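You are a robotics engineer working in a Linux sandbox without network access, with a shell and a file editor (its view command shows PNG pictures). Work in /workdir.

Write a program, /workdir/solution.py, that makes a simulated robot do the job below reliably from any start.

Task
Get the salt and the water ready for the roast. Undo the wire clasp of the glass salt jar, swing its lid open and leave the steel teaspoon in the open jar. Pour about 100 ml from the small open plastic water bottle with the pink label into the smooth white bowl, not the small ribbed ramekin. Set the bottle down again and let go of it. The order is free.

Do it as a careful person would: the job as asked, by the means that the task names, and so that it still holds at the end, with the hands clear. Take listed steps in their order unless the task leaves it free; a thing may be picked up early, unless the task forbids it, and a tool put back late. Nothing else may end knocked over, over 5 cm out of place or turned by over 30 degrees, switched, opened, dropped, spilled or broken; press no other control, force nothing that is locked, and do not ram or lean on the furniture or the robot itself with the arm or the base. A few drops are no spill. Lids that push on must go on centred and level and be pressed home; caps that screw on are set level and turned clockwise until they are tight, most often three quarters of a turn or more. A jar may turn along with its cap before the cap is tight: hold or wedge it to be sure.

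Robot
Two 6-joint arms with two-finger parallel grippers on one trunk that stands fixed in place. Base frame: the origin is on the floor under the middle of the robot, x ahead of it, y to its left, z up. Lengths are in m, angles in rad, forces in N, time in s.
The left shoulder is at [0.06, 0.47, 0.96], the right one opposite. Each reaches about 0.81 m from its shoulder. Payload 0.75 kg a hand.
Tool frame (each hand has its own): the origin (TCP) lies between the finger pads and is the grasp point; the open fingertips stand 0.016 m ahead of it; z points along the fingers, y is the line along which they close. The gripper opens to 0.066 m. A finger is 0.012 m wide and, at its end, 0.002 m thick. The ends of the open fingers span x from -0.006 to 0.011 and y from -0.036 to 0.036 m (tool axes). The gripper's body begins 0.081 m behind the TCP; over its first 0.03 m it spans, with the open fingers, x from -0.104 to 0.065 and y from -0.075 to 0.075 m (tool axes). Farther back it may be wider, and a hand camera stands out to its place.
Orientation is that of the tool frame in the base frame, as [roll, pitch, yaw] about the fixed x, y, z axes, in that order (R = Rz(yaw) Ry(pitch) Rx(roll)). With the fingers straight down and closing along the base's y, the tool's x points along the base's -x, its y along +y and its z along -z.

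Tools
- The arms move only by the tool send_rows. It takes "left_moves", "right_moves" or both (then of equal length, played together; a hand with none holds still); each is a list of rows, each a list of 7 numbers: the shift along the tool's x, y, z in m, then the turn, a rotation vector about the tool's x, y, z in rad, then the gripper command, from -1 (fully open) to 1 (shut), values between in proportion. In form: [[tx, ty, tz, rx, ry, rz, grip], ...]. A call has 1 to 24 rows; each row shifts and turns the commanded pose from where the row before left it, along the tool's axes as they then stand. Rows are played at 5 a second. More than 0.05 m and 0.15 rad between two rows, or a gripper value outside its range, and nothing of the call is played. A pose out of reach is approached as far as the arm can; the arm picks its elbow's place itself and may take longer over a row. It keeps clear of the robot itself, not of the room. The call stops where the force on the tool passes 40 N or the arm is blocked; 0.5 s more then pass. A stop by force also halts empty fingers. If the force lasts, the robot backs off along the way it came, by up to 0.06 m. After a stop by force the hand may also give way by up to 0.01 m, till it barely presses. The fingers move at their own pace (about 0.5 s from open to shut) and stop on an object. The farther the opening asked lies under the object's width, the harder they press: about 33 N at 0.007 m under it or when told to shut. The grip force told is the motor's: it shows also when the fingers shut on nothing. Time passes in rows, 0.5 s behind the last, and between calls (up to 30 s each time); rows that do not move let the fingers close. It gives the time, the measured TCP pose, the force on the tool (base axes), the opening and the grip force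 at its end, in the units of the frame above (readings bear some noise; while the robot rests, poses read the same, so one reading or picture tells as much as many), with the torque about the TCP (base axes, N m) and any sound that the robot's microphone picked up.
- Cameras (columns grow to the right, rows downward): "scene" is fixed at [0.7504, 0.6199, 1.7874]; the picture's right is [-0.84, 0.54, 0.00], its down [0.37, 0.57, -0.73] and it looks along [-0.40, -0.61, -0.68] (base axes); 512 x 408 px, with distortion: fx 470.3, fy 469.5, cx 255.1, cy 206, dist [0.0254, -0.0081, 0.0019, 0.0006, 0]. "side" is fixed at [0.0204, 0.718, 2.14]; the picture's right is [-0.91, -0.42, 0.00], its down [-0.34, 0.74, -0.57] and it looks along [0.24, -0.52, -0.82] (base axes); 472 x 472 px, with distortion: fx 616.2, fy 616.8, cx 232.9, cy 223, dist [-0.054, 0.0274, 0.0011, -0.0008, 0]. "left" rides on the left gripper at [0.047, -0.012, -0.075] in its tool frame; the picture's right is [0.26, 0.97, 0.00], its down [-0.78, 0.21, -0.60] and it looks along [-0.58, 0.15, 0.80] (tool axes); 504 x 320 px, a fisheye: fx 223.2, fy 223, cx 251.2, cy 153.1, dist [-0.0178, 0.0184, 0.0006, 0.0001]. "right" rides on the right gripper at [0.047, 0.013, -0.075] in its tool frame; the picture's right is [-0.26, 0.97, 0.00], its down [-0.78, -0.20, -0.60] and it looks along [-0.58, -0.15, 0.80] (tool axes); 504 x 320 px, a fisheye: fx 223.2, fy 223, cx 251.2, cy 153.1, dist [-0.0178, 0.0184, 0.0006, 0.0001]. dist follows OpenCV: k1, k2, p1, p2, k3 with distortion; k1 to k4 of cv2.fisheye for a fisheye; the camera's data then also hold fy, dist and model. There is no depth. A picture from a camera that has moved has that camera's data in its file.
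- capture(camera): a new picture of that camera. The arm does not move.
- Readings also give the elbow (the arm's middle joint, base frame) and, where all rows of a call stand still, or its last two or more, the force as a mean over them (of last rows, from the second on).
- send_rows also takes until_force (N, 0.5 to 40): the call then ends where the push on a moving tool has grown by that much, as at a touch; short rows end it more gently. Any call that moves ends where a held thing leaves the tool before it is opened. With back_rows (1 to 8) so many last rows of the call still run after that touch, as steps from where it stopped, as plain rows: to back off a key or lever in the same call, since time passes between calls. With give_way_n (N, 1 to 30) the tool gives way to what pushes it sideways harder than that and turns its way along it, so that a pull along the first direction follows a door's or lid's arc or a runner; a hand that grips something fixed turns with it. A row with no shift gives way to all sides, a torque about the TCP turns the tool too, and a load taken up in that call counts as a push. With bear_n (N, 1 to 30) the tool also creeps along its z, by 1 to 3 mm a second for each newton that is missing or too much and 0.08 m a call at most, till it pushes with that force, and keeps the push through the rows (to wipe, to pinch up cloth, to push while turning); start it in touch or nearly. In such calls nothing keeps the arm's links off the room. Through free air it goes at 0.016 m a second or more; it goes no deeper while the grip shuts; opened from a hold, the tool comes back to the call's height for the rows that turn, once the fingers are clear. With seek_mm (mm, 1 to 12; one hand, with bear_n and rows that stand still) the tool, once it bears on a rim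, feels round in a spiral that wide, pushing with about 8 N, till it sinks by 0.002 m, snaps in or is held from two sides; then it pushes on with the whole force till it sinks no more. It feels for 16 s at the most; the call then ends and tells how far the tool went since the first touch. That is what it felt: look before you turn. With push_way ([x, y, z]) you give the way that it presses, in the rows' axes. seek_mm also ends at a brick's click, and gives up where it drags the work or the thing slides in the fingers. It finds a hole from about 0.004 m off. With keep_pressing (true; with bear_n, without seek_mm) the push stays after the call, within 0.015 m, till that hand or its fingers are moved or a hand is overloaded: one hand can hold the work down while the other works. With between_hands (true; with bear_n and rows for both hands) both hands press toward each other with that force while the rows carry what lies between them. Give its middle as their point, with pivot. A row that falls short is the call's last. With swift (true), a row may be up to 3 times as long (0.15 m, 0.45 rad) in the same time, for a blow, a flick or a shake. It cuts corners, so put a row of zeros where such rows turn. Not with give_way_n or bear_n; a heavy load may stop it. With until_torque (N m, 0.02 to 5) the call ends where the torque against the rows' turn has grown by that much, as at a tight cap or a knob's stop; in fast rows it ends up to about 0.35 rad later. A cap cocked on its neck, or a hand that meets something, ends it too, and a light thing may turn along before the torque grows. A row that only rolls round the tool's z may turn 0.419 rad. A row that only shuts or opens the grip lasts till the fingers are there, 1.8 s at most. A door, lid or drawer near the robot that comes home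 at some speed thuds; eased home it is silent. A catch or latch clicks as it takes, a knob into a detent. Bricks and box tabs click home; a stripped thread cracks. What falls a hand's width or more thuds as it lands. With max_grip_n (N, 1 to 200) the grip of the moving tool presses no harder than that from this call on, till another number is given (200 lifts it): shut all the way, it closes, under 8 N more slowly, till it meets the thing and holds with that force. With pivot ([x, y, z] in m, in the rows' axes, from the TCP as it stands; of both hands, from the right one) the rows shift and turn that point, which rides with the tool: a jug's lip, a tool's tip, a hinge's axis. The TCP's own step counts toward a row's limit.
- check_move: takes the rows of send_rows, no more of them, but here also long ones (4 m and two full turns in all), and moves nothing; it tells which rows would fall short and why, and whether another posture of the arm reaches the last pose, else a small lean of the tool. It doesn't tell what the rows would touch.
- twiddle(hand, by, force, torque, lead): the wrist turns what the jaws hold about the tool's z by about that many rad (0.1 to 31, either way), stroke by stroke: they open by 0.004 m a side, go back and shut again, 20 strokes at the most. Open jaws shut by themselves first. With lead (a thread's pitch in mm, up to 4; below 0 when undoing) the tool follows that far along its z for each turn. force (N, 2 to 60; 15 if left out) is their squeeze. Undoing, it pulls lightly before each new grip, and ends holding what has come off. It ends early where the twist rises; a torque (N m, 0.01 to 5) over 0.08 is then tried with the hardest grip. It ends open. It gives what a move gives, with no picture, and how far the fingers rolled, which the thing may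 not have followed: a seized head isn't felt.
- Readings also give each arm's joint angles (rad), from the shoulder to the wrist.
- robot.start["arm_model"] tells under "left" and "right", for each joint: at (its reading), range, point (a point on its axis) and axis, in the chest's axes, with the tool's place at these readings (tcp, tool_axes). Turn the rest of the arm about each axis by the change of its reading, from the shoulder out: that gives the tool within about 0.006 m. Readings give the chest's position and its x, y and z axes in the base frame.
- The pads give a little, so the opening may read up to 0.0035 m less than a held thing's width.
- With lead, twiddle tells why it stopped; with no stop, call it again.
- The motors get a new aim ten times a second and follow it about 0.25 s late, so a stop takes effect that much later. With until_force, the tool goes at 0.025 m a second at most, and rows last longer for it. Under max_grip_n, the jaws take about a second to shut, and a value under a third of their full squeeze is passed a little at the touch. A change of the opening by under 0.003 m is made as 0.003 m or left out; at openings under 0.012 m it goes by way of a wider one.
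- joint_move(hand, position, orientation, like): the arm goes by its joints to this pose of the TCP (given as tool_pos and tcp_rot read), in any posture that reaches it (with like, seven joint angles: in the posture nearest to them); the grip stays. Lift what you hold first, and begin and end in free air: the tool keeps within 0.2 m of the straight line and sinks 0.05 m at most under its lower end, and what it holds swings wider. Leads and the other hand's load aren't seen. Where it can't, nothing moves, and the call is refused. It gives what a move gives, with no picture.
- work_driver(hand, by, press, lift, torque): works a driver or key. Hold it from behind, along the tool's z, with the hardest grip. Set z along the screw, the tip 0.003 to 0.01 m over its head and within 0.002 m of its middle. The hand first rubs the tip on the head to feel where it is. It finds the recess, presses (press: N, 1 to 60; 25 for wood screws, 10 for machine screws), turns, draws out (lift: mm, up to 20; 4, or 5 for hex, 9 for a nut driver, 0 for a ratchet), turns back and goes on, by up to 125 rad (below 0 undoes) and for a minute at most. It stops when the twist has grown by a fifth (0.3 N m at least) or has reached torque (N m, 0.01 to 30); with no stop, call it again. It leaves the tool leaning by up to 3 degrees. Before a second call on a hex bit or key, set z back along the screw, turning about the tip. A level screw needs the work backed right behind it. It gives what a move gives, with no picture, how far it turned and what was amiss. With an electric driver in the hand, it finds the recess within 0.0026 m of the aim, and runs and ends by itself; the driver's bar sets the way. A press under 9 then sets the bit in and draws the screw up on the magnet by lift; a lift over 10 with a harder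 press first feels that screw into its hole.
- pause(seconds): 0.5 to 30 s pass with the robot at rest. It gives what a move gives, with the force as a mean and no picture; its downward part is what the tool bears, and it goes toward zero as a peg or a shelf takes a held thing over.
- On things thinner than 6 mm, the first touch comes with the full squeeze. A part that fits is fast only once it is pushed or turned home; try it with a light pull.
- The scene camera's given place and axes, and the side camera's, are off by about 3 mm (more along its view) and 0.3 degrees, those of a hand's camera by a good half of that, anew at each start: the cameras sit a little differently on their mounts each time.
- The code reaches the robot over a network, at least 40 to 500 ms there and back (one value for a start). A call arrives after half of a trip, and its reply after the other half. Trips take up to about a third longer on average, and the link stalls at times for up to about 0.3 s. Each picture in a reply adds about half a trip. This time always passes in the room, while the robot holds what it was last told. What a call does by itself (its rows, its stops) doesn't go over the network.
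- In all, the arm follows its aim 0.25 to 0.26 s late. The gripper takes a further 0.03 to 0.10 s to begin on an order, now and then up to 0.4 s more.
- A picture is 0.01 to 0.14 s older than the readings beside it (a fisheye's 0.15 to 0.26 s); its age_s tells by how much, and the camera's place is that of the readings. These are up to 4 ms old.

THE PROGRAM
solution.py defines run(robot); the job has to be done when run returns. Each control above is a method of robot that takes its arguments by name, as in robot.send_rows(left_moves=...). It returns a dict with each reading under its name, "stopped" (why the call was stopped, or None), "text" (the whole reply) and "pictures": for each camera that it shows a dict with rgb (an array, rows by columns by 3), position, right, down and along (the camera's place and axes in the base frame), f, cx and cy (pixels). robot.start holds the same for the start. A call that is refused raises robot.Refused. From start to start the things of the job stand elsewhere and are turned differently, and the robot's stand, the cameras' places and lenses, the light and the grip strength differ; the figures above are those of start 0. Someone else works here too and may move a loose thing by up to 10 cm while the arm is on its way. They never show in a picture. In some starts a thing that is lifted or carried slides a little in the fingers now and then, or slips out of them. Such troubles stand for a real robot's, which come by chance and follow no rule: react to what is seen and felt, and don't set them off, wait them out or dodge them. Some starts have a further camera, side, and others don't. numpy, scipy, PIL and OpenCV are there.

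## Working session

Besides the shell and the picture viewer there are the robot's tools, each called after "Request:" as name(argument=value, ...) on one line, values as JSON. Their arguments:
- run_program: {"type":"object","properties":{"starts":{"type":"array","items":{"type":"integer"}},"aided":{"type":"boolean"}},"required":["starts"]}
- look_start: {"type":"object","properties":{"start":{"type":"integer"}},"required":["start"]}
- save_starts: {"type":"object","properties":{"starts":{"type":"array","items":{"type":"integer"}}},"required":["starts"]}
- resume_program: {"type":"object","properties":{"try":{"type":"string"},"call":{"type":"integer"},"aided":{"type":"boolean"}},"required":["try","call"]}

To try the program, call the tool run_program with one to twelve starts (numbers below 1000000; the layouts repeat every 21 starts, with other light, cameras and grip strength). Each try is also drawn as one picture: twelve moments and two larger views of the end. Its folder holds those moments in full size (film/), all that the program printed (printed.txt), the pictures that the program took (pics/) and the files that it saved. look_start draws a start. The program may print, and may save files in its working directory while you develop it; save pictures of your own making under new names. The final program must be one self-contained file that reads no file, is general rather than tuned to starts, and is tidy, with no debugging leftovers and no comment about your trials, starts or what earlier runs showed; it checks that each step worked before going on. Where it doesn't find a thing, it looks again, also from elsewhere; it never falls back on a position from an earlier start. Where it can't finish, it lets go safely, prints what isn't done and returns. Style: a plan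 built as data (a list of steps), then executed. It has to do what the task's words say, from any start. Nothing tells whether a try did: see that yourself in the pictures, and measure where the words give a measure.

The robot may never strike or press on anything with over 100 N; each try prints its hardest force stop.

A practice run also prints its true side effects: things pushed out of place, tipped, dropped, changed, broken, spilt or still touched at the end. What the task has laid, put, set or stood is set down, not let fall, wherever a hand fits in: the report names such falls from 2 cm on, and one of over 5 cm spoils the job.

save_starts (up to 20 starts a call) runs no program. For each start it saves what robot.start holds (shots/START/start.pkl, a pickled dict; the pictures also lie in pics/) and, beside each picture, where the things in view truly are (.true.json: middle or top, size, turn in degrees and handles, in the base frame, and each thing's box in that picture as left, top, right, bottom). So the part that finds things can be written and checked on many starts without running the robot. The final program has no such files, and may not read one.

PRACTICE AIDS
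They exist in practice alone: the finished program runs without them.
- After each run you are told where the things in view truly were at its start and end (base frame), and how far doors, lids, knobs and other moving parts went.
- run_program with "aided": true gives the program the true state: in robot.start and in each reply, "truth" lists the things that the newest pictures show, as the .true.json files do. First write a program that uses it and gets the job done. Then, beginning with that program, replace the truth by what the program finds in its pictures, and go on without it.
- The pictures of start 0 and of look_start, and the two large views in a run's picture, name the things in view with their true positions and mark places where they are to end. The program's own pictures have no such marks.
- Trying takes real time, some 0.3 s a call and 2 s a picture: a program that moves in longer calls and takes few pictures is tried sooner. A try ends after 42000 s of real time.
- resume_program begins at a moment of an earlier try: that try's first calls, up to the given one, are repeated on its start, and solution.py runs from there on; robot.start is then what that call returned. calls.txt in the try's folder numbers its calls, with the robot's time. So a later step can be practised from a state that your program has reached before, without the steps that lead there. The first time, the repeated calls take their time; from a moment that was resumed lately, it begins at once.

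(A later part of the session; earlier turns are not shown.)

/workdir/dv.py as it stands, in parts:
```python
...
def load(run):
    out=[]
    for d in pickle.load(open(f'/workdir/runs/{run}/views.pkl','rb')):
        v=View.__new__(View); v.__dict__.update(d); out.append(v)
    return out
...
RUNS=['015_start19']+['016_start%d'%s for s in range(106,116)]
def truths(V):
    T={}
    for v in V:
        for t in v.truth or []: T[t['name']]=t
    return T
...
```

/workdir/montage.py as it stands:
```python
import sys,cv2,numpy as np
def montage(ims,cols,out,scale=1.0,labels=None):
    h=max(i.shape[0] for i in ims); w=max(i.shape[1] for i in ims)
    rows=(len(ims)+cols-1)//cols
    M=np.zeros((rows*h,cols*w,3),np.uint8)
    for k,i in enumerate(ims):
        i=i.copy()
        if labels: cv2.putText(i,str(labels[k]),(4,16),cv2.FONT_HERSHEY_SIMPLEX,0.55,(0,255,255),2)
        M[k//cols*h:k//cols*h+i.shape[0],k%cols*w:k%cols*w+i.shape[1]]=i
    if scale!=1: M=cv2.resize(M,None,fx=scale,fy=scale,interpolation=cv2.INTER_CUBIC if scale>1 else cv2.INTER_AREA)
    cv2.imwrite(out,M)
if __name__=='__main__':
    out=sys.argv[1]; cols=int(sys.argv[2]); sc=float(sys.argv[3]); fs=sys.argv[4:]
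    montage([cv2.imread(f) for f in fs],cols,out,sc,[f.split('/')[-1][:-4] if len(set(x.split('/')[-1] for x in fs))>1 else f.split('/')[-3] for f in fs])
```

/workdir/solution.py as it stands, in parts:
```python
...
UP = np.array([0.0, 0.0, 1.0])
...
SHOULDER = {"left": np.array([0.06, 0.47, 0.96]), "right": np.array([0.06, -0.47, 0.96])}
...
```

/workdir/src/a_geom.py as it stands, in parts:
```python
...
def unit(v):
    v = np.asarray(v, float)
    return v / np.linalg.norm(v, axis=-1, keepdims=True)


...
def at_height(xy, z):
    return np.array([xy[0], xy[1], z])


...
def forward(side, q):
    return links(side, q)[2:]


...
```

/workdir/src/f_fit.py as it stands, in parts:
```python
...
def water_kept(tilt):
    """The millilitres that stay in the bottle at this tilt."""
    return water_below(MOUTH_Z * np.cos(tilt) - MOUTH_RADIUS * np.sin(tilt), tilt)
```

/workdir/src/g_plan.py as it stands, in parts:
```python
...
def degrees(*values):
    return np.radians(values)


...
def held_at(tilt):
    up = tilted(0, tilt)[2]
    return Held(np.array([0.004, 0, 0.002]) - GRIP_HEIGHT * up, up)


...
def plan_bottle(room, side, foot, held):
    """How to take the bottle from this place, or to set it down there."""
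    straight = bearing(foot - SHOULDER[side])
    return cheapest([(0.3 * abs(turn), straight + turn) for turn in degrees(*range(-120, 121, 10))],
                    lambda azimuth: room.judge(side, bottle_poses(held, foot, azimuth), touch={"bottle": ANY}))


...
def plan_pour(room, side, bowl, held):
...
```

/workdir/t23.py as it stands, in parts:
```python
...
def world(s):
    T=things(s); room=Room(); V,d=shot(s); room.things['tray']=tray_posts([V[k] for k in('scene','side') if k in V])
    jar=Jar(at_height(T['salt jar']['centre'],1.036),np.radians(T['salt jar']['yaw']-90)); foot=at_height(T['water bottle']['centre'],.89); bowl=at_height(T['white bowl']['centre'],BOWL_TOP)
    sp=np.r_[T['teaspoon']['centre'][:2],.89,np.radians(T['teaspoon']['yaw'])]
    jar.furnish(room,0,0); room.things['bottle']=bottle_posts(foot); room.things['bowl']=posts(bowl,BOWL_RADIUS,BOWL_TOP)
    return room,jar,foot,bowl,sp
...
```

View /workdir/start0/pics/000_scene.png

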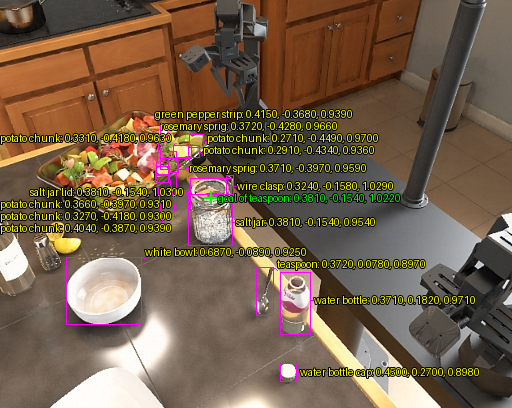

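```bash
cd /workdir && cat > t25.py <<'E'
from t23 import *
for s in range(21):
    room,jar,foot,bowl,sp=world(s); t=time.time(); out='%2d'%s
    for side in('left','right'):
        rows=[]
        for tl in GRIP_TILTS:
            h=held_at(tl); a=plan_bottle(room,side,foot,h); b=plan_pour(room,side,bowl,h)
            rows.append((a,b))
        out+=' | '+side[0]+' '+' '.join('%4.1f/%4.1f'%(a.cost,b.cost) for a,b in rows)
        a,b=min(rows,key=lambda r:r[1].cost)
        out+=' '+(str(np.r_[np.degrees(b.how[:2]),np.array(b.how[2:])*1e3].round().astype(int)) if b.path else '')
    print(out,'%.1fs'%(time.time()-t),flush=True)
E
python3 t25.py
```

```text
 0 | l  0.6/ inf  0.2/ inf  0.0/ inf  0.6/ inf  | r  0.6/ 1.1  0.2/ 0.5  0.1/ 0.4  0.6/ 0.2 [350  70  15   0] 2.9s
 1 | l  0.6/ inf  0.2/ inf  0.1/ inf  0.6/ inf  | r  inf/ 0.9  inf/ 0.5  1.4/ 0.9  1.2/ 1.3 [300  70  15   0] 3.4s
 2 | l  0.6/ inf  0.2/ inf  0.0/ inf  0.5/ inf  | r  inf/ 0.9  0.4/ 0.7  0.2/ 0.6  0.6/ 1.1 [100 -50  15   0] 3.3s
 3 | l  0.6/ 0.4  0.2/ 0.4  0.0/ 0.4  0.5/ 0.2 [280  70  15   0] | r  inf/ inf  inf/ inf  inf/ 1.8  inf/ 0.7 [120 -70  15   0] 2.6s
 4 | l  0.6/ 1.2  0.2/ 0.5  0.0/ 0.4  0.5/ 1.0 [240  70  15   0] | r  inf/ inf  inf/ 2.7  inf/ 0.8  inf/ 1.8 [120 -70  15   0] 3.5s
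 5 | l  0.6/ 1.1  0.2/ 0.5  0.1/ 0.5  0.6/ 0.2 [ 10 -70  15   0] | r  inf/ inf  inf/ inf  0.5/ inf  0.7/ inf  2.9s
 6 | l  0.6/ 1.0  0.2/ 0.5  0.1/ 0.5  0.5/ 0.2 [280  70  15   0] | r  inf/ inf  inf/ 1.4  inf/ 0.3  inf/ 0.7 [120 -70  15   0] 2.1s
 7 | l  0.6/ 0.6  0.2/ 0.5  0.1/ 0.4  0.5/ 0.2 [280  70  15   0] | r  inf/ 1.8  inf/ 2.5  inf/ 0.7  inf/ 0.6 [110 -50  15   0] 2.6s
 8 | l  0.6/ 1.1  0.2/ 0.6  0.0/ 0.9  0.5/ 0.4 [290  70  15   0] | r  inf/ inf  inf/ inf  inf/ inf  inf/ inf  3.1s
 9 | l  0.6/ 0.4  0.2/ 0.4  0.0/ 0.4  0.5/ 0.4 [250  50  15   0] | r  inf/ inf  inf/ inf  inf/ inf  inf/ 1.2 [120 -70  30   0] 2.9s
10 | l  0.6/ 1.0  0.2/ 0.5  0.0/ 0.4  0.5/ 0.4 [250  50  15   0] | r  inf/ inf  inf/ inf  inf/ inf  inf/ 2.0 [120 -90  15  15] 3.2s
11 | l  0.6/ inf  0.2/ inf  0.1/ inf  0.5/ inf  | r  inf/ 0.9  inf/ 0.5  inf/ 0.5  inf/ 0.5 [320  70  15   0] 2.8s
12 | l  0.6/ 1.1  0.2/ 0.6  0.2/ 0.7  0.7/ 0.6 [250  70  15   0] | r  inf/ inf  inf/ inf  inf/ inf  inf/ inf  3.1s
13 | l  0.6/ inf  0.2/ inf  0.1/ inf  0.5/ inf  | r  inf/ 0.9  inf/ 0.5  inf/ 0.3  inf/ 0.2 [340  70  15   0] 2.8s
14 | l  0.6/ 0.4  0.2/ 0.4  0.0/ 0.4  0.5/ 0.3 [270  70  15   0] | r  inf/ inf  inf/ 0.8  inf/ 0.5  inf/ 0.6 [120 -70  15   0] 1.9s
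15 | l  0.6/ 0.6  0.2/ 0.4  0.1/ 0.2  0.7/ 0.2 [ 10 -70  15   0] | r  inf/ inf  inf/ inf  inf/ inf  inf/ inf  2.6s
16 | l  0.6/ inf  0.2/ inf  0.1/ inf  0.5/ inf  | r  0.6/ 0.9  0.2/ 0.4  0.1/ 0.6  0.6/ 0.8 [110 -50  15   0] 3.1s
17 | l  0.6/ 0.4  0.2/ 0.4  0.0/ 0.5  0.5/ 0.5 [240  50  15   0] | r  inf/ inf  inf/ inf  inf/ inf  inf/ inf  3.2s
18 | l  0.6/ inf  0.2/ inf  0.1/ inf  0.5/ inf  | r  inf/ 0.5  inf/ 0.4  inf/ 0.2  inf/ 0.2 [350  70  15   0] 2.5s
19 | l  0.6/ 0.8  0.2/ 0.5  0.0/ 0.4  0.5/ 0.4 [ 30 -50  15   0] | r  inf/ inf  inf/ 2.3  inf/ 1.7  inf/ 1.2 [320  70  15   0] 2.8s
20 | l  0.6/ 0.9  0.2/ 0.5  0.2/ 0.4  0.7/ 0.2 [280  70  15   0] | r  inf/ inf  inf/ inf  inf/ 1.3  inf/ 1.0 [120 -70  15   0] 2.7s
```

```bash
cd /workdir && cat > t26.py <<'E'
from dv import *
for run in RUNS:
    V=load(run); last={}
    for i,v in enumerate(V):
        for t in v.truth or []:
            if 'centre' in t:
                c=np.array(t['centre'])
                if t['name'] in last and np.linalg.norm(c-last[t['name']])>.004: print(run,i,v.tag,v.name,t['name'],last[t['name']],c,'tcp',v.joints is not None and forward(v.name,v.joints)[0])
                last[t['name']]=c
    T=truths(V); out=run
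    for side in('left','right'):
        W=[v for v in V if v.name==side and v.tag=='survey']
        for n,z,fn in(('salt jar',1.036,fit_jar),('white bowl',BOWL_TOP,fit_bowl),('water bottle',.89,fit_bottle)):
            c=at_height(T[n]['centre'],z); p,s=fn(W,c); r=unit((c-SHOULDER[side])*[1,1,0]); e=(p-c)*1e3
            out+=' |%s %3.0f %3.0f %3.0f %.2f'%(side[0],e@r,e@np.cross(UP,r),e[2],s)
    print(out,flush=True)
print([(t,round(float(water_kept(np.radians(t))))) for t in (0,30,40,45,50,55,60,65,70,72,74,76,78,80,82,84,86,88,90,92,94,96,98)])
E
python3 t26.py; cat runs/014_start14/calls.txt | head -30; ls runs/014_start14
```

```text
015_start19 0 start scene rosemary sprig [ 0.368 -0.473  0.968] [ 0.369 -0.368  0.973] tcp False
015_start19 0 start scene potato chunk [ 0.313 -0.461  0.953] [ 0.327 -0.428  0.939] tcp False
015_start19 0 start scene rosemary sprig [ 0.369 -0.368  0.973] [ 0.395 -0.498  0.95 ] tcp False
015_start19 0 start scene tomato wedge [ 0.344 -0.537  0.95 ] [ 0.384 -0.532  0.949] tcp False
015_start19 1 start side rosemary sprig [ 0.395 -0.498  0.95 ] [ 0.368 -0.473  0.968] tcp False
015_start19 1 start side potato chunk [ 0.327 -0.428  0.939] [ 0.313 -0.461  0.953] tcp False
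015_start19 1 start side tomato wedge [ 0.384 -0.532  0.949] [ 0.344 -0.537  0.95 ] tcp False
015_start19 1 start side rosemary sprig [ 0.368 -0.473  0.968] [ 0.369 -0.368  0.973] tcp False
015_start19 1 start side potato chunk [ 0.313 -0.461  0.953] [ 0.327 -0.428  0.939] tcp False
015_start19 1 start side rosemary sprig [ 0.369 -0.368  0.973] [ 0.395 -0.498  0.95 ] tcp False
015_start19 1 start side tomato wedge [ 0.344 -0.537  0.95 ] [ 0.384 -0.532  0.949] tcp False
015_start19 2 parked scene potato chunk [ 0.327 -0.428  0.939] [ 0.313 -0.461  0.953] tcp False
015_start19 2 parked scene potato chunk [ 0.313 -0.461  0.953] [ 0.271 -0.349  0.97 ] tcp False
015_start19 2 parked scene rosemary sprig [ 0.395 -0.498  0.95 ] [ 0.368 -0.473  0.968] tcp False
015_start19 2 parked scene tomato wedge [ 0.384 -0.532  0.949] [ 0.344 -0.537  0.95 ] tcp False
015_start19 2 parked scene potato chunk [ 0.271 -0.349  0.97 ] [ 0.327 -0.428  0.939] tcp False
015_start19 2 parked scene potato chunk [ 0.327 -0.428  0.939] [ 0.291 -0.401  0.93 ] tcp False
015_start19 2 parked scene rosemary sprig [ 0.368 -0.473  0.968] [ 0.369 -0.368  0.973] tcp False
015_start19 3 parked side potato chunk [ 0.291 -0.401  0.93 ] [ 0.313 -0.461  0.953] tcp False
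015_start19 3 parked side potato chunk [ 0.313 -0.461  0.953] [ 0.271 -0.349  0.97 ] tcp False
015_start19 3 parked side rosemary sprig [ 0.369 -0.368  0.973] [ 0.368 -0.473  0.968] tcp False
015_start19 3 parked side potato chunk [ 0.271 -0.349  0.97 ] [ 0.327 -0.428  0.939] tcp False
015_start19 3 parked side potato chunk [ 0.327 -0.428  0.939] [ 0.291 -0.401  0.93 ] tcp False
015_start19 3 parked side rosemary sprig [ 0.368 -0.473  0.968] [ 0.369 -0.368  0.973] tcp False
015_start19 4 survey left potato chunk [ 0.291 -0.401  0.93 ] [ 0.313 -0.461  0.953] tcp [0.3006 0.3596 1.1794]
015_start19 4 survey left potato chunk [ 0.313 -0.461  0.953] [ 0.271 -0.349  0.97 ] tcp [0.3006 0.3596 1.1794]
015_start19 4 survey left rosemary sprig [ 0.369 -0.368  0.973] [ 0.368 -0.473  0.968] tcp [0.3006 0.3596 1.1794]
015_start19 4 survey left potato chunk [ 0.271 -0.349  0.97 ] [ 0.327 -0.428  0.939] tcp [0.3006 0.3596 1.1794]
015_start19 4 survey left potato chunk [ 0.327 -0.428  0.939] [ 0.291 -0.401  0.93 ] tcp [0.3006 0.3596 1.1794]
015_start19 4 survey left rosemary sprig [ 0.368 -0.473  0.968] [ 0.369 -0.368  0.973] tcp [0.3006 0.3596 1.1794]
015_start19 5 survey left potato chunk [ 0.291 -0.401  0.93 ] [ 0.313 -0.461  0.953] tcp [0.4223 0.3005 1.1784]
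015_start19 5 survey left potato chunk [ 0.313 -0.461  0.953] [ 0.271 -0.349  0.97 ] tcp [0.4223 0.3005 1.1784]
015_start19 5 survey left rosemary sprig [ 0.369 -0.368  0.973] [ 0.368 -0.473  0.968] tcp [0.4223 0.3005 1.1784]
015_start19 5 survey left potato chunk [ 0.271 -0.349  0.97 ] [ 0.327 -0.428  0.939] tcp [0.4223 0.3005 1.1784]
015_start19 5 survey left potato chunk [ 0.327 -0.428  0.939] [ 0.291 -0.401  0.93 ] tcp [0.4223 0.3005 1.1784]
015_start19 5 survey left rosemary sprig [ 0.368 -0.473  0.968] [ 0.369 -0.368  0.973] tcp [0.4223 0.3005 1.1784]
015_start19 6 survey left potato chunk [ 0.291 -0.401  0.93 ] [ 0.313 -0.461  0.953] tcp [0.4003 0.16   1.1802]
015_start19 6 survey left potato chunk [ 0.313 -0.461  0.953] [ 0.271 -0.349  0.97 ] tcp [0.4003 0.16   1.1802]
015_start19 6 survey left rosemary sprig [ 0.369 -0.368  0.973] [ 0.368 -0.473  0.968] tcp [0.4003 0.16   1.1802]
015_start19 6 survey left potato chunk [ 0.271 -0.349  0.97 ] [ 0.327 -0.428  0.939] tcp [0.4003 0.16   1.1802]
015_start19 6 survey left potato chunk [ 0.327 -0.428  0.939] [ 0.291 -0.401  0.93 ] tcp [0.4003 0.16   1.1802]
015_start19 6 survey left rosemary sprig [ 0.368 -0.473  0.968] [ 0.369 -0.368  0.973] tcp [0.4003 0.16   1.1802]
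015_start19 7 survey left potato chunk [ 0.291 -0.401  0.93 ] [ 0.313 -0.461  0.953] tcp [0.3302 0.1985 1.2253]
015_start19 7 survey left potato chunk [ 0.313 -0.461  0.953] [ 0.271 -0.349  0.97 ] tcp [0.3302 0.1985 1.2253]
015_start19 7 survey left rosemary sprig [ 0.369 -0.368  0.973] [ 0.368 -0.473  0.968] tcp [0.3302 0.1985 1.2253]
015_start19 7 survey left potato chunk [ 0.271 -0.349  0.97 ] [ 0.327 -0.428  0.939] tcp [0.3302 0.1985 1.2253]
015_start19 7 survey left potato chunk [ 0.327 -0.428  0.939] [ 0.291 -0.401  0.93 ] tcp [0.3302 0.1985 1.2253]
015_start19 7 survey left rosemary sprig [ 0.368 -0.473  0.968] [ 0.369 -0.368  0.973] tcp [0.3302 0.1985 1.2253]
015_start19 8 survey left potato chunk [ 0.291 -0.401  0.93 ] [ 0.313 -0.461  0.953] tcp [0.3196 0.0817 1.1845]
015_start19 8 survey left potato chunk [ 0.313 -0.461  0.953] [ 0.271 -0.349  0.97 ] tcp [0.3196 0.0817 1.1845]
015_start19 8 survey left rosemary sprig [ 0.369 -0.368  0.973] [ 0.368 -0.473  0.968] tcp [0.3196 0.0817 1.1845]
015_start19 8 survey left potato chunk [ 0.271 -0.349  0.97 ] [ 0.327 -0.428  0.939] tcp [0.3196 0.0817 1.1845]
015_start19 8 survey left potato chunk [ 0.327 -0.428  0.939] [ 0.291 -0.401  0.93 ] tcp [0.3196 0.0817 1.1845]
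015_start19 8 survey left rosemary sprig [ 0.368 -0.473  0.968] [ 0.369 -0.368  0.973] tcp [0.3196 0.0817 1.1845]
015_start19 9 survey left potato chunk [ 0.291 -0.401  0.93 ] [ 0.313 -0.461  0.953] tcp [0.2002 0.0762 1.1941]
015_start19 9 survey left potato chunk [ 0.313 -0.461  0.953] [ 0.271 -0.349  0.97 ] tcp [0.2002 0.0762 1.1941]
015_start19 9 survey left rosemary sprig [ 0.369 -0.368  0.973] [ 0.368 -0.473  0.968] tcp [0.2002 0.0762 1.1941]
015_start19 9 survey left potato chunk [ 0.271 -0.349  0.97 ] [ 0.327 -0.428  0.939] tcp [0.2002 0.0762 1.1941]
015_start19 9 survey left potato chunk [ 0.327 -0.428  0.939] [ 0.291 -0.401  0.93 ] tcp [0.2002 0.0762 1.1941]
015_start19 9 survey left rosemary sprig [ 0.368 -0.473  0.968] [ 0.369 -0.368  0.973] tcp [0.2002 0.0762 1.1941]
015_start19 10 survey left potato chunk [ 0.291 -0.401  0.93 ] [ 0.313 -0.461  0.953] tcp [0.1986 0.2215 1.1737]
015_start19 10 survey left potato chunk [ 0.313 -0.461  0.953] [ 0.271 -0.349  0.97 ] tcp [0.1986 0.2215 1.1737]
015_start19 10 survey left rosemary sprig [ 0.369 -0.368  0.973] [ 0.368 -0.473  0.968] tcp [0.1986 0.2215 1.1737]
015_start19 10 survey left potato chunk [ 0.271 -0.349  0.97 ] [ 0.327 -0.428  0.939] tcp [0.1986 0.2215 1.1737]
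015_start19 10 survey left potato chunk [ 0.327 -0.428  0.939] [ 0.291 -0.401  0.93 ] tcp [0.1986 0.2215 1.1737]
015_start19 10 survey left rosemary sprig [ 0.368 -0.473  0.968] [ 0.369 -0.368  0.973] tcp [0.1986 0.2215 1.1737]
015_start19 11 survey left potato chunk [ 0.291 -0.401  0.93 ] [ 0.313 -0.461  0.953] tcp [0.2182 0.3433 1.2218]
015_start19 11 survey left potato chunk [ 0.313 -0.461  0.953] [ 0.271 -0.349  0.97 ] tcp [0.2182 0.3433 1.2218]
015_start19 11 survey left rosemary sprig [ 0.369 -0.368  0.973] [ 0.368 -0.473  0.968] tcp [0.2182 0.3433 1.2218]
015_start19 11 survey left potato chunk [ 0.271 -0.349  0.97 ] [ 0.327 -0.428  0.939] tcp [0.2182 0.3433 1.2218]
015_start19 11 survey left potato chunk [ 0.327 -0.428  0.939] [ 0.291 -0.401  0.93 ] tcp [0.2182 0.3433 1.2218]
015_start19 11 survey left rosemary sprig [ 0.368 -0.473  0.968] [ 0.369 -0.368  0.973] tcp [0.2182 0.3433 1.2218]
015_start19 12 survey right potato chunk [ 0.291 -0.401  0.93 ] [ 0.271 -0.349  0.97 ] tcp [ 0.3016 -0.3609  1.1792]
015_start19 12 survey right potato chunk [ 0.271 -0.349  0.97 ] [ 0.331 -0.318  0.963] tcp [ 0.3016 -0.3609  1.1792]
015_start19 12 survey right rosemary sprig [ 0.369 -0.368  0.973] [ 0.372 -0.328  0.966] tcp [ 0.3016 -0.3609  1.1792]
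015_start19 12 survey right green pepper strip [ 0.287 -0.386  0.951] [ 0.344 -0.381  0.95 ] tcp [ 0.3016 -0.3609  1.1792]
015_start19 12 survey right rosemary sprig [ 0.372 -0.328  0.966] [ 0.371 -0.297  0.959] tcp [ 0.3016 -0.3609  1.1792]
015_start19 12 survey right potato chunk [ 0.331 -0.318  0.963] [ 0.291 -0.334  0.936] tcp [ 0.3016 -0.3609  1.1792]
015_start19 13 survey right rosemary sprig [ 0.371 -0.297  0.959] [ 0.372 -0.328  0.966] tcp [ 0.4225 -0.3006  1.1789]
015_start19 13 survey right rosemary sprig [ 0.372 -0.328  0.966] [ 0.371 -0.297  0.959] tcp [ 0.4225 -0.3006  1.1789]
015_start19 13 survey right rosemary sprig [ 0.371 -0.297  0.959] [ 0.369 -0.368  0.973] tcp [ 0.4225 -0.3006  1.1789]
015_start19 13 survey right rosemary sprig [ 0.369 -0.368  0.973] [ 0.497 -0.253  0.966] tcp [ 0.4225 -0.3006  1.1789]
015_start19 13 survey right potato chunk [ 0.291 -0.334  0.936] [ 0.331 -0.318  0.963] tcp [ 0.4225 -0.3006  1.1789]
015_start19 13 survey right red pepper strip [ 0.34  -0.48   0.944] [ 0.432 -0.295  0.945] tcp [ 0.4225 -0.3006  1.1789]
015_start19 13 survey right white onion slice [ 0.333 -0.453  0.959] [ 0.482 -0.309  0.947] tcp [ 0.4225 -0.3006  1.1789]
015_start19 13 survey right potato chunk [ 0.331 -0.318  0.963] [ 0.404 -0.287  0.939] tcp [ 0.4225 -0.3006  1.1789]
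015_start19 14 survey right rosemary sprig [ 0.497 -0.253  0.966] [ 0.371 -0.297  0.959] tcp [ 0.4009 -0.16    1.1795]
015_start19 14 survey right green pepper strip [ 0.344 -0.381  0.95 ] [ 0.415 -0.268  0.939] tcp [ 0.4009 -0.16    1.1795]
015_start19 14 survey right potato chunk [ 0.404 -0.287  0.939] [ 0.536 -0.241  0.955] tcp [ 0.4009 -0.16    1.1795]
015_start19 14 survey right potato chunk [ 0.536 -0.241  0.955] [ 0.404 -0.287  0.939] tcp [ 0.4009 -0.16    1.1795]
015_start19 14 survey right potato chunk [ 0.404 -0.287  0.939] [ 0.462 -0.262  0.931] tcp [ 0.4009 -0.16    1.1795]
015_start19 14 survey right potato chunk [ 0.462 -0.262  0.931] [ 0.331 -0.318  0.963] tcp [ 0.4009 -0.16    1.1795]
015_start19 14 survey right rosemary sprig [ 0.371 -0.297  0.959] [ 0.372 -0.328  0.966] tcp [ 0.4009 -0.16    1.1795]
015_start19 15 survey right rosemary sprig [ 0.372 -0.328  0.966] [ 0.371 -0.297  0.959] tcp [ 0.3297 -0.1994  1.2257]
015_start19 15 survey right rosemary sprig [ 0.371 -0.297  0.959] [ 0.372 -0.328  0.966] tcp [ 0.3297 -0.1994  1.2257]
015_start19 15 survey right potato chunk [ 0.331 -0.318  0.963] [ 0.271 -0.349  0.97 ] tcp [ 0.3297 -0.1994  1.2257]
015_start19 15 survey right potato chunk [ 0.271 -0.349  0.97 ] [ 0.366 -0.297  0.931] tcp [ 0.3297 -0.1994  1.2257]
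015_start19 15 survey right potato chunk [ 0.366 -0.297  0.931] [ 0.404 -0.287  0.939] tcp [ 0.3297 -0.1994  1.2257]
015_start19 15 survey right rosemary sprig [ 0.372 -0.328  0.966] [ 0.369 -0.368  0.973] tcp [ 0.3297 -0.1994  1.2257]
015_start19 15 survey right rosemary sprig [ 0.369 -0.368  0.973] [ 0.497 -0.253  0.966] tcp [ 0.3297 -0.1994  1.2257]
015_start19 16 survey right rosemary sprig [ 0.497 -0.253  0.966] [ 0.371 -0.297  0.959] tcp [ 0.3194 -0.0812  1.1836]
015_start19 16 survey right potato chunk [ 0.404 -0.287  0.939] [ 0.331 -0.318  0.963] tcp [ 0.3194 -0.0812  1.1836]
015_start19 16 survey right rosemary sprig [ 0.371 -0.297  0.959] [ 0.497 -0.253  0.966] tcp [ 0.3194 -0.0812  1.1836]
015_start19 16 survey right potato chunk [ 0.331 -0.318  0.963] [ 0.366 -0.297  0.931] tcp [ 0.3194 -0.0812  1.1836]
015_start19 16 survey right potato chunk [ 0.366 -0.297  0.931] [ 0.404 -0.287  0.939] tcp [ 0.3194 -0.0812  1.1836]
015_start19 16 survey right rosemary sprig [ 0.497 -0.253  0.966] [ 0.372 -0.328  0.966] tcp [ 0.3194 -0.0812  1.1836]
015_start19 16 survey right potato chunk [ 0.404 -0.287  0.939] [ 0.462 -0.262  0.931] tcp [ 0.3194 -0.0812  1.1836]
015_start19 17 survey right potato chunk [ 0.462 -0.262  0.931] [ 0.331 -0.318  0.963] tcp [ 0.2003 -0.0766  1.1956]
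015_start19 17 survey right potato chunk [ 0.331 -0.318  0.963] [ 0.271 -0.349  0.97 ] tcp [ 0.2003 -0.0766  1.1956]
015_start19 17 survey right rosemary sprig [ 0.372 -0.328  0.966] [ 0.371 -0.297  0.959] tcp [ 0.2003 -0.0766  1.1956]
015_start19 17 survey right potato chunk [ 0.271 -0.349  0.97 ] [ 0.291 -0.334  0.936] tcp [ 0.2003 -0.0766  1.1956]
015_start19 17 survey right potato chunk [ 0.291 -0.334  0.936] [ 0.366 -0.297  0.931] tcp [ 0.2003 -0.0766  1.1956]
015_start19 17 survey right potato chunk [ 0.366 -0.297  0.931] [ 0.327 -0.318  0.93 ] tcp [ 0.2003 -0.0766  1.1956]
015_start19 17 survey right rosemary sprig [ 0.371 -0.297  0.959] [ 0.372 -0.328  0.966] tcp [ 0.2003 -0.0766  1.1956]
015_start19 17 survey right potato chunk [ 0.327 -0.318  0.93 ] [ 0.404 -0.287  0.939] tcp [ 0.2003 -0.0766  1.1956]
015_start19 18 survey right potato chunk [ 0.404 -0.287  0.939] [ 0.271 -0.349  0.97 ] tcp [ 0.1988 -0.2224  1.174 ]
015_start19 18 survey right potato chunk [ 0.271 -0.349  0.97 ] [ 0.331 -0.318  0.963] tcp [ 0.1988 -0.2224  1.174 ]
015_start19 18 survey right potato chunk [ 0.331 -0.318  0.963] [ 0.291 -0.334  0.936] tcp [ 0.1988 -0.2224  1.174 ]
015_start19 18 survey right rosemary sprig [ 0.372 -0.328  0.966] [ 0.371 -0.297  0.959] tcp [ 0.1988 -0.2224  1.174 ]
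015_start19 18 survey right green pepper strip [ 0.415 -0.268  0.939] [ 0.287 -0.386  0.951] tcp [ 0.1988 -0.2224  1.174 ]
015_start19 18 survey right rosemary sprig [ 0.371 -0.297  0.959] [ 0.372 -0.328  0.966] tcp [ 0.1988 -0.2224  1.174 ]
015_start19 18 survey right potato chunk [ 0.291 -0.334  0.936] [ 0.327 -0.318  0.93 ] tcp [ 0.1988 -0.2224  1.174 ]
015_start19 18 survey right potato chunk [ 0.327 -0.318  0.93 ] [ 0.366 -0.297  0.931] tcp [ 0.1988 -0.2224  1.174 ]
015_start19 18 survey right rosemary sprig [ 0.372 -0.328  0.966] [ 0.369 -0.368  0.973] tcp [ 0.1988 -0.2224  1.174 ]
015_start19 19 survey right potato chunk [ 0.366 -0.297  0.931] [ 0.271 -0.349  0.97 ] tcp [ 0.2189 -0.3427  1.2217]
015_start19 19 survey right potato chunk [ 0.271 -0.349  0.97 ] [ 0.331 -0.318  0.963] tcp [ 0.2189 -0.3427  1.2217]
015_start19 19 survey right potato chunk [ 0.331 -0.318  0.963] [ 0.291 -0.334  0.936] tcp [ 0.2189 -0.3427  1.2217]
015_start19 19 survey right rosemary sprig [ 0.369 -0.368  0.973] [ 0.372 -0.328  0.966] tcp [ 0.2189 -0.3427  1.2217]
015_start19 19 survey right green pepper strip [ 0.287 -0.386  0.951] [ 0.344 -0.381  0.95 ] tcp [ 0.2189 -0.3427  1.2217]
015_start19 19 survey right tomato wedge [ 0.344 -0.537  0.95 ] [ 0.298 -0.372  0.928] tcp [ 0.2189 -0.3427  1.2217]
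015_start19 19 survey right white onion slice [ 0.482 -0.309  0.947] [ 0.333 -0.453  0.959] tcp [ 0.2189 -0.3427  1.2217]
015_start19 20 water bottle left potato chunk [ 0.291 -0.334  0.936] [ 0.271 -0.349  0.97 ] tcp [0.4591 0.3629 1.0479]
015_start19 20 water bottle left potato chunk [ 0.271 -0.349  0.97 ] [ 0.313 -0.461  0.953] tcp [0.4591 0.3629 1.0479]
015_start19 20 water bottle left green pepper strip [ 0.344 -0.381  0.95 ] [ 0.287 -0.386  0.951] tcp [0.4591 0.3629 1.0479]
< truncated lines 135-2367 >
...931] [ 0.281 -0.268  0.963] tcp [ 0.2001 -0.0769  1.1953]
016_start115 17 survey right rosemary sprig [ 0.322 -0.278  0.966] [ 0.321 -0.247  0.959] tcp [ 0.2001 -0.0769  1.1953]
016_start115 17 survey right potato chunk [ 0.281 -0.268  0.963] [ 0.221 -0.299  0.97 ] tcp [ 0.2001 -0.0769  1.1953]
016_start115 17 survey right rosemary sprig [ 0.321 -0.247  0.959] [ 0.322 -0.278  0.966] tcp [ 0.2001 -0.0769  1.1953]
016_start115 17 survey right potato chunk [ 0.221 -0.299  0.97 ] [ 0.316 -0.247  0.931] tcp [ 0.2001 -0.0769  1.1953]
016_start115 17 survey right potato chunk [ 0.316 -0.247  0.931] [ 0.241 -0.284  0.936] tcp [ 0.2001 -0.0769  1.1953]
016_start115 17 survey right potato chunk [ 0.241 -0.284  0.936] [ 0.277 -0.268  0.93 ] tcp [ 0.2001 -0.0769  1.1953]
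016_start115 17 survey right potato chunk [ 0.277 -0.268  0.93 ] [ 0.354 -0.237  0.939] tcp [ 0.2001 -0.0769  1.1953]
016_start115 17 survey right red onion slice [ 0.486 -0.166  0.938] [ 0.277 -0.309  0.952] tcp [ 0.2001 -0.0769  1.1953]
016_start115 18 survey right potato chunk [ 0.354 -0.237  0.939] [ 0.221 -0.299  0.97 ] tcp [ 0.1986 -0.222   1.1734]
016_start115 18 survey right potato chunk [ 0.221 -0.299  0.97 ] [ 0.281 -0.268  0.963] tcp [ 0.1986 -0.222   1.1734]
016_start115 18 survey right potato chunk [ 0.281 -0.268  0.963] [ 0.241 -0.284  0.936] tcp [ 0.1986 -0.222   1.1734]
016_start115 18 survey right rosemary sprig [ 0.322 -0.278  0.966] [ 0.321 -0.247  0.959] tcp [ 0.1986 -0.222   1.1734]
016_start115 18 survey right green pepper strip [ 0.365 -0.218  0.939] [ 0.237 -0.336  0.951] tcp [ 0.1986 -0.222   1.1734]
016_start115 18 survey right rosemary sprig [ 0.321 -0.247  0.959] [ 0.319 -0.318  0.973] tcp [ 0.1986 -0.222   1.1734]
016_start115 18 survey right potato chunk [ 0.241 -0.284  0.936] [ 0.277 -0.268  0.93 ] tcp [ 0.1986 -0.222   1.1734]
016_start115 18 survey right tomato wedge [ 0.334 -0.482  0.949] [ 0.248 -0.322  0.928] tcp [ 0.1986 -0.222   1.1734]
016_start115 19 survey right potato chunk [ 0.277 -0.268  0.93 ] [ 0.221 -0.299  0.97 ] tcp [ 0.2183 -0.3433  1.2217]
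016_start115 19 survey right potato chunk [ 0.221 -0.299  0.97 ] [ 0.281 -0.268  0.963] tcp [ 0.2183 -0.3433  1.2217]
016_start115 19 survey right white onion slice [ 0.432 -0.259  0.947] [ 0.283 -0.403  0.959] tcp [ 0.2183 -0.3433  1.2217]
016_start115 19 survey right green pepper strip [ 0.237 -0.336  0.951] [ 0.294 -0.331  0.95 ] tcp [ 0.2183 -0.3433  1.2217]
016_start115 19 survey right potato chunk [ 0.281 -0.268  0.963] [ 0.263 -0.411  0.953] tcp [ 0.2183 -0.3433  1.2217]
016_start115 19 survey right rosemary sprig [ 0.319 -0.318  0.973] [ 0.318 -0.423  0.968] tcp [ 0.2183 -0.3433  1.2217]
016_start115 19 survey right rosemary sprig [ 0.318 -0.423  0.968] [ 0.322 -0.278  0.966] tcp [ 0.2183 -0.3433  1.2217]
016_start115 20 salt jar left red onion slice [ 0.277 -0.309  0.952] [ 0.486 -0.166  0.938] tcp [ 0.4643 -0.0148  1.1067]
016_start115 20 salt jar left potato chunk [ 0.263 -0.411  0.953] [ 0.486 -0.191  0.955] tcp [ 0.4643 -0.0148  1.1067]
016_start115 20 salt jar left rosemary sprig [ 0.322 -0.278  0.966] [ 0.447 -0.203  0.966] tcp [ 0.4643 -0.0148  1.1067]
016_start115 20 salt jar left red onion slice [ 0.486 -0.166  0.938] [ 0.495 -0.177  0.936] tcp [ 0.4643 -0.0148  1.1067]
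016_start115 20 salt jar left potato chunk [ 0.486 -0.191  0.955] [ 0.528 -0.177  0.934] tcp [ 0.4643 -0.0148  1.1067]
016_start115 20 salt jar left potato chunk [ 0.528 -0.177  0.934] [ 0.454 -0.184  0.923] tcp [ 0.4643 -0.0148  1.1067]
016_start115 20 salt jar left red onion slice [ 0.495 -0.177  0.936] [ 0.429 -0.189  0.921] tcp [ 0.4643 -0.0148  1.1067]
016_start115 20 salt jar left rosemary sprig [ 0.447 -0.203  0.966] [ 0.318 -0.423  0.968] tcp [ 0.4643 -0.0148  1.1067]
016_start115 20 salt jar left tomato wedge [ 0.248 -0.322  0.928] [ 0.294 -0.487  0.95 ] tcp [ 0.4643 -0.0148  1.1067]
016_start115 21 salt jar left red onion slice [ 0.429 -0.189  0.921] [ 0.486 -0.166  0.938] tcp [0.4879 0.0148 1.0994]
016_start115 21 salt jar left red onion slice [ 0.486 -0.166  0.938] [ 0.495 -0.177  0.936] tcp [0.4879 0.0148 1.0994]
016_start115 21 salt jar left potato chunk [ 0.454 -0.184  0.923] [ 0.486 -0.191  0.955] tcp [0.4879 0.0148 1.0994]
016_start115 21 salt jar left potato chunk [ 0.486 -0.191  0.955] [ 0.528 -0.177  0.934] tcp [0.4879 0.0148 1.0994]
016_start115 21 salt jar left rosemary sprig [ 0.318 -0.423  0.968] [ 0.447 -0.203  0.966] tcp [0.4879 0.0148 1.0994]
016_start115 21 salt jar left rosemary sprig [ 0.447 -0.203  0.966] [ 0.318 -0.423  0.968] tcp [0.4879 0.0148 1.0994]
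016_start115 21 salt jar left potato chunk [ 0.528 -0.177  0.934] [ 0.263 -0.411  0.953] tcp [0.4879 0.0148 1.0994]
016_start115 21 salt jar left potato chunk [ 0.263 -0.411  0.953] [ 0.454 -0.184  0.923] tcp [0.4879 0.0148 1.0994]
016_start115 22 salt jar left red onion slice [ 0.495 -0.177  0.936] [ 0.486 -0.166  0.938] tcp [ 0.4518 -0.0275  1.1129]
016_start115 22 salt jar left rosemary sprig [ 0.318 -0.423  0.968] [ 0.447 -0.203  0.966] tcp [ 0.4518 -0.0275  1.1129]
016_start115 22 salt jar left potato chunk [ 0.454 -0.184  0.923] [ 0.486 -0.191  0.955] tcp [ 0.4518 -0.0275  1.1129]
016_start115 22 salt jar left red onion slice [ 0.486 -0.166  0.938] [ 0.495 -0.177  0.936] tcp [ 0.4518 -0.0275  1.1129]
016_start115 22 salt jar left potato chunk [ 0.486 -0.191  0.955] [ 0.528 -0.177  0.934] tcp [ 0.4518 -0.0275  1.1129]
016_start115 22 salt jar left potato chunk [ 0.528 -0.177  0.934] [ 0.454 -0.184  0.923] tcp [ 0.4518 -0.0275  1.1129]
016_start115 22 salt jar left red onion slice [ 0.495 -0.177  0.936] [ 0.429 -0.189  0.921] tcp [ 0.4518 -0.0275  1.1129]
016_start115 22 salt jar left rosemary sprig [ 0.447 -0.203  0.966] [ 0.318 -0.423  0.968] tcp [ 0.4518 -0.0275  1.1129]
016_start115 23 salt jar left red onion slice [ 0.429 -0.189  0.921] [ 0.486 -0.166  0.938] tcp [0.4314 0.0159 1.1216]
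016_start115 23 salt jar left potato chunk [ 0.454 -0.184  0.923] [ 0.263 -0.411  0.953] tcp [0.4314 0.0159 1.1216]
016_start115 23 salt jar left rosemary sprig [ 0.318 -0.423  0.968] [ 0.447 -0.203  0.966] tcp [0.4314 0.0159 1.1216]
016_start115 23 salt jar left red pepper strip [ 0.382 -0.245  0.945] [ 0.29  -0.43   0.944] tcp [0.4314 0.0159 1.1216]
016_start115 23 salt jar left potato chunk [ 0.263 -0.411  0.953] [ 0.486 -0.191  0.955] tcp [0.4314 0.0159 1.1216]
016_start115 23 salt jar left tomato wedge [ 0.294 -0.487  0.95 ] [ 0.334 -0.482  0.949] tcp [0.4314 0.0159 1.1216]
016_start115 23 salt jar left red onion slice [ 0.486 -0.166  0.938] [ 0.495 -0.177  0.936] tcp [0.4314 0.0159 1.1216]
016_start115 24 salt jar left rosemary sprig [ 0.447 -0.203  0.966] [ 0.318 -0.423  0.968] tcp [0.4697 0.0419 1.1128]
016_start115 24 salt jar left tomato wedge [ 0.334 -0.482  0.949] [ 0.294 -0.487  0.95 ] tcp [0.4697 0.0419 1.1128]
016_start115 24 salt jar left potato chunk [ 0.486 -0.191  0.955] [ 0.263 -0.411  0.953] tcp [0.4697 0.0419 1.1128]
016_start115 24 salt jar left red onion slice [ 0.495 -0.177  0.936] [ 0.486 -0.166  0.938] tcp [0.4697 0.0419 1.1128]
016_start115 24 salt jar left tomato wedge [ 0.294 -0.487  0.95 ] [ 0.334 -0.482  0.949] tcp [0.4697 0.0419 1.1128]
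016_start115 24 salt jar left potato chunk [ 0.263 -0.411  0.953] [ 0.289 -0.461  0.929] tcp [0.4697 0.0419 1.1128]
016_start115 24 salt jar left red onion slice [ 0.486 -0.166  0.938] [ 0.495 -0.177  0.936] tcp [0.4697 0.0419 1.1128]
016_start115 24 salt jar left potato chunk [ 0.289 -0.461  0.929] [ 0.486 -0.191  0.955] tcp [0.4697 0.0419 1.1128]
016_start115 25 salt jar left red onion slice [ 0.495 -0.177  0.936] [ 0.486 -0.166  0.938] tcp [0.4117 0.0028 1.0838]
016_start115 25 salt jar left rosemary sprig [ 0.318 -0.423  0.968] [ 0.447 -0.203  0.966] tcp [0.4117 0.0028 1.0838]
016_start115 25 salt jar left red onion slice [ 0.486 -0.166  0.938] [ 0.495 -0.177  0.936] tcp [0.4117 0.0028 1.0838]
016_start115 25 salt jar left potato chunk [ 0.486 -0.191  0.955] [ 0.454 -0.184  0.923] tcp [0.4117 0.0028 1.0838]
016_start115 25 salt jar left red onion slice [ 0.495 -0.177  0.936] [ 0.429 -0.189  0.921] tcp [0.4117 0.0028 1.0838]
016_start115 25 salt jar left rosemary sprig [ 0.447 -0.203  0.966] [ 0.318 -0.423  0.968] tcp [0.4117 0.0028 1.0838]
016_start115 25 salt jar left tomato wedge [ 0.334 -0.482  0.949] [ 0.294 -0.487  0.95 ] tcp [0.4117 0.0028 1.0838]
016_start115 25 salt jar left potato chunk [ 0.454 -0.184  0.923] [ 0.263 -0.411  0.953] tcp [0.4117 0.0028 1.0838]
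016_start115 26 teaspoon left tomato wedge [ 0.294 -0.487  0.95 ] [ 0.334 -0.482  0.949] tcp [0.3339 0.177  1.0033]
016_start115 26 teaspoon left potato chunk [ 0.263 -0.411  0.953] [ 0.289 -0.461  0.929] tcp [0.3339 0.177  1.0033]
016_start115 26 teaspoon left rosemary sprig [ 0.318 -0.423  0.968] [ 0.345 -0.448  0.95 ] tcp [0.3339 0.177  1.0033]
016_start115 26 teaspoon left potato chunk [ 0.289 -0.461  0.929] [ 0.277 -0.378  0.939] tcp [0.3339 0.177  1.0033]
016_start115 27 teaspoon left rosemary sprig [ 0.345 -0.448  0.95 ] [ 0.318 -0.423  0.968] tcp [0.348  0.2026 0.9904]
016_start115 27 teaspoon left tomato wedge [ 0.334 -0.482  0.949] [ 0.294 -0.487  0.95 ] tcp [0.348  0.2026 0.9904]
016_start115 27 teaspoon left potato chunk [ 0.277 -0.378  0.939] [ 0.263 -0.411  0.953] tcp [0.348  0.2026 0.9904]
016_start115 27 teaspoon left tomato wedge [ 0.294 -0.487  0.95 ] [ 0.334 -0.482  0.949] tcp [0.348  0.2026 0.9904]
016_start115 27 teaspoon left potato chunk [ 0.263 -0.411  0.953] [ 0.289 -0.461  0.929] tcp [0.348  0.2026 0.9904]
016_start115 27 teaspoon left rosemary sprig [ 0.318 -0.423  0.968] [ 0.345 -0.448  0.95 ] tcp [0.348  0.2026 0.9904]
016_start115 27 teaspoon left potato chunk [ 0.289 -0.461  0.929] [ 0.277 -0.378  0.939] tcp [0.348  0.2026 0.9904]
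016_start115 28 teaspoon left rosemary sprig [ 0.345 -0.448  0.95 ] [ 0.318 -0.423  0.968] tcp [0.2893 0.1422 0.9897]
016_start115 28 teaspoon left tomato wedge [ 0.334 -0.482  0.949] [ 0.294 -0.487  0.95 ] tcp [0.2893 0.1422 0.9897]
016_start115 28 teaspoon left potato chunk [ 0.277 -0.378  0.939] [ 0.263 -0.411  0.953] tcp [0.2893 0.1422 0.9897]
016_start115 28 teaspoon left tomato wedge [ 0.294 -0.487  0.95 ] [ 0.334 -0.482  0.949] tcp [0.2893 0.1422 0.9897]
016_start115 28 teaspoon left potato chunk [ 0.263 -0.411  0.953] [ 0.289 -0.461  0.929] tcp [0.2893 0.1422 0.9897]
016_start115 28 teaspoon left rosemary sprig [ 0.318 -0.423  0.968] [ 0.345 -0.448  0.95 ] tcp [0.2893 0.1422 0.9897]
016_start115 28 teaspoon left potato chunk [ 0.289 -0.461  0.929] [ 0.277 -0.378  0.939] tcp [0.2893 0.1422 0.9897]
016_start115 29 water bottle left rosemary sprig [ 0.345 -0.448  0.95 ] [ 0.318 -0.423  0.968] tcp [0.4217 0.3223 1.0726]
016_start115 29 water bottle left tomato wedge [ 0.334 -0.482  0.949] [ 0.294 -0.487  0.95 ] tcp [0.4217 0.3223 1.0726]
016_start115 29 water bottle left potato chunk [ 0.277 -0.378  0.939] [ 0.263 -0.411  0.953] tcp [0.4217 0.3223 1.0726]
016_start115 29 water bottle left tomato wedge [ 0.294 -0.487  0.95 ] [ 0.334 -0.482  0.949] tcp [0.4217 0.3223 1.0726]
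016_start115 29 water bottle left potato chunk [ 0.263 -0.411  0.953] [ 0.289 -0.461  0.929] tcp [0.4217 0.3223 1.0726]
016_start115 29 water bottle left rosemary sprig [ 0.318 -0.423  0.968] [ 0.345 -0.448  0.95 ] tcp [0.4217 0.3223 1.0726]
016_start115 29 water bottle left potato chunk [ 0.289 -0.461  0.929] [ 0.277 -0.378  0.939] tcp [0.4217 0.3223 1.0726]
016_start115 30 water bottle left rosemary sprig [ 0.345 -0.448  0.95 ] [ 0.318 -0.423  0.968] tcp [0.334  0.205  1.0552]
016_start115 30 water bottle left tomato wedge [ 0.334 -0.482  0.949] [ 0.294 -0.487  0.95 ] tcp [0.334  0.205  1.0552]
016_start115 30 water bottle left potato chunk [ 0.277 -0.378  0.939] [ 0.263 -0.411  0.953] tcp [0.334  0.205  1.0552]
016_start115 30 water bottle left tomato wedge [ 0.294 -0.487  0.95 ] [ 0.334 -0.482  0.949] tcp [0.334  0.205  1.0552]
016_start115 30 water bottle left potato chunk [ 0.263 -0.411  0.953] [ 0.289 -0.461  0.929] tcp [0.334  0.205  1.0552]
016_start115 30 water bottle left rosemary sprig [ 0.318 -0.423  0.968] [ 0.345 -0.448  0.95 ] tcp [0.334  0.205  1.0552]
016_start115 30 water bottle left potato chunk [ 0.289 -0.461  0.929] [ 0.277 -0.378  0.939] tcp [0.334  0.205  1.0552]
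016_start115 31 white bowl left rosemary sprig [ 0.345 -0.448  0.95 ] [ 0.318 -0.423  0.968] tcp [0.5983 0.156  1.1122]
016_start115 31 white bowl left tomato wedge [ 0.334 -0.482  0.949] [ 0.294 -0.487  0.95 ] tcp [0.5983 0.156  1.1122]
016_start115 31 white bowl left potato chunk [ 0.277 -0.378  0.939] [ 0.263 -0.411  0.953] tcp [0.5983 0.156  1.1122]
016_start115 31 white bowl left tomato wedge [ 0.294 -0.487  0.95 ] [ 0.334 -0.482  0.949] tcp [0.5983 0.156  1.1122]
016_start115 31 white bowl left potato chunk [ 0.263 -0.411  0.953] [ 0.289 -0.461  0.929] tcp [0.5983 0.156  1.1122]
016_start115 31 white bowl left rosemary sprig [ 0.318 -0.423  0.968] [ 0.345 -0.448  0.95 ] tcp [0.5983 0.156  1.1122]
016_start115 31 white bowl left potato chunk [ 0.289 -0.461  0.929] [ 0.277 -0.378  0.939] tcp [0.5983 0.156  1.1122]
016_start115 32 white bowl left rosemary sprig [ 0.345 -0.448  0.95 ] [ 0.318 -0.423  0.968] tcp [0.5455 0.0725 1.096 ]
016_start115 32 white bowl left tomato wedge [ 0.334 -0.482  0.949] [ 0.294 -0.487  0.95 ] tcp [0.5455 0.0725 1.096 ]
016_start115 32 white bowl left potato chunk [ 0.277 -0.378  0.939] [ 0.263 -0.411  0.953] tcp [0.5455 0.0725 1.096 ]
016_start115 32 white bowl left tomato wedge [ 0.294 -0.487  0.95 ] [ 0.334 -0.482  0.949] tcp [0.5455 0.0725 1.096 ]
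016_start115 32 white bowl left potato chunk [ 0.263 -0.411  0.953] [ 0.289 -0.461  0.929] tcp [0.5455 0.0725 1.096 ]
016_start115 32 white bowl left rosemary sprig [ 0.318 -0.423  0.968] [ 0.345 -0.448  0.95 ] tcp [0.5455 0.0725 1.096 ]
016_start115 32 white bowl left potato chunk [ 0.289 -0.461  0.929] [ 0.277 -0.378  0.939] tcp [0.5455 0.0725 1.096 ]
016_start115 |l   3  10  -1 0.23 |l  -2   9  -1 0.28 |l   1   8  -2 0.40 |r   0  -2   2 0.18 |r  -4  -4   4 0.23 |r  -0  -4   1 0.09
[(0, 316), (30, 313), (40, 312), (45, 311), (50, 309), (55, 305), (60, 298), (65, 288), (70, 271), (72, 261), (74, 249), (76, 234), (78, 214), (80, 192), (82, 168), (84, 144), (86, 120), (88, 96), (90, 73), (92, 52), (94, 33), (96, 19), (98, 10)]
1 2.7 s send_rows
2 2.8 s capture
3 4.8 s send_rows
4 5.0 s capture
5 7.0 s send_rows
6 7.2 s capture
7 9.2 s send_rows
8 9.4 s capture
9 11.2 s send_rows
10 11.3 s capture
11 13.3 s send_rows
12 13.5 s capture
13 15.5 s send_rows
14 15.7 s capture
15 17.4 s send_rows
16 17.6 s capture
17 21.8 s send_rows
18 23.1 s send_rows
19 24.3 s send_rows
20 25.3 s send_rows
21 26.5 s send_rows
22 27.6 s send_rows
23 27.8 s capture
24 29.7 s send_rows
25 31.1 s send_rows
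26 32.1 s send_rows
27 33.2 s send_rows
28 34.5 s send_rows
29 35.6 s send_rows
30 36.7 s send_rows
calls.txt
film
film.png
pics
printed.txt
solution.py
```

```bash
cd /workdir && sed -i "s/if 'centre' in t:/if t['name'] in('salt jar','white bowl','water bottle','teaspoon','water bottle cap'):/" t26.py && python3 t26.py 2>&1 | head -30 | cut -c1-220
```

```text
015_start19 |l   6  -1   1 0.16 |l   7  -1   1 0.27 |l  11  -1   0 0.32 |r   5  -5  -4 0.16 |r  -5  -4   0 0.20 |r   2  -6  -0 0.10
016_start106 |l  -5   3   3 0.09 |l -13   2   4 0.20 |l  -3   3  -1 0.28 |r  -3 -14   4 0.32 |r  -4 -18   4 0.28 |r  -3 -19   5 0.22
016_start107 |l   1  10   2 0.05 |l  -9   7   5 0.24 |l   0   6   0 0.45 |r   2  -1   1 0.29 |r  -2   1   3 0.28 |r   4  -0  -1 0.13
016_start108 |l   2  20   2 0.14 |l  -1  20   4 0.29 |l   3  17   0 0.25 |r   4  -9  -1 0.20 |r  -1  -9   1 0.25 |r   9  -9  -2 0.07
016_start109 |l   2 -21  -1 0.14 |l  -8 -22   2 0.22 |l  -5 -14  -2 0.24 |r   1  -5   1 0.19 |r  -2  -7   3 0.31 |r   4  -7  -1 0.10
016_start110 |l   4  28   2 0.20 |l   3  30   6 0.23 |l   7  21   1 0.31 |r   1   5  -2 0.23 |r  -3   9  -4 0.31 |r   0   7  -3 0.10
016_start111 |l  -3   7   1 0.10 |l -10   7   1 0.28 |l  -2   7  -2 0.24 |r  -2  -2   1 0.21 |r  -7  -4   3 0.28 |r  -4  -5   2 0.06
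016_start112 |l  -3   8   3 0.10 |l  -1   8   2 0.40 |l   2   7  -0 0.27 |r   1   0  -1 0.26 |r  -1   1  -1 0.41 |r   3   2  -3 0.12
016_start113 |l   6 -16  -3 0.20 |l   0 -23  -2 0.22 |l   2 -16  -2 0.30 |r   6   2  -1 0.16 |r   1   5   3 0.21 |r   8   5  -1 0.09
016_start114 |l   4 -12  -2 0.23 |l  -0 -16  -1 0.33 |l   5 -11  -4 0.23 |r  -5  -0  -0 0.17 |r -11  -4   2 0.26 |r  -5  -2  -1 0.10
016_start115 |l   3  10  -1 0.23 |l  -2   9  -1 0.28 |l   1   8  -2 0.40 |r   0  -2   2 0.18 |r  -4  -4   4 0.23 |r  -0  -4   1 0.09
[(0, 316), (30, 313), (40, 312), (45, 311), (50, 309), (55, 305), (60, 298), (65, 288), (70, 271), (72, 261), (74, 249), (76, 234), (78, 214), (80, 192), (82, 168), (84, 144), (86, 120), (88, 96), (90, 73), (92, 52), (94
```

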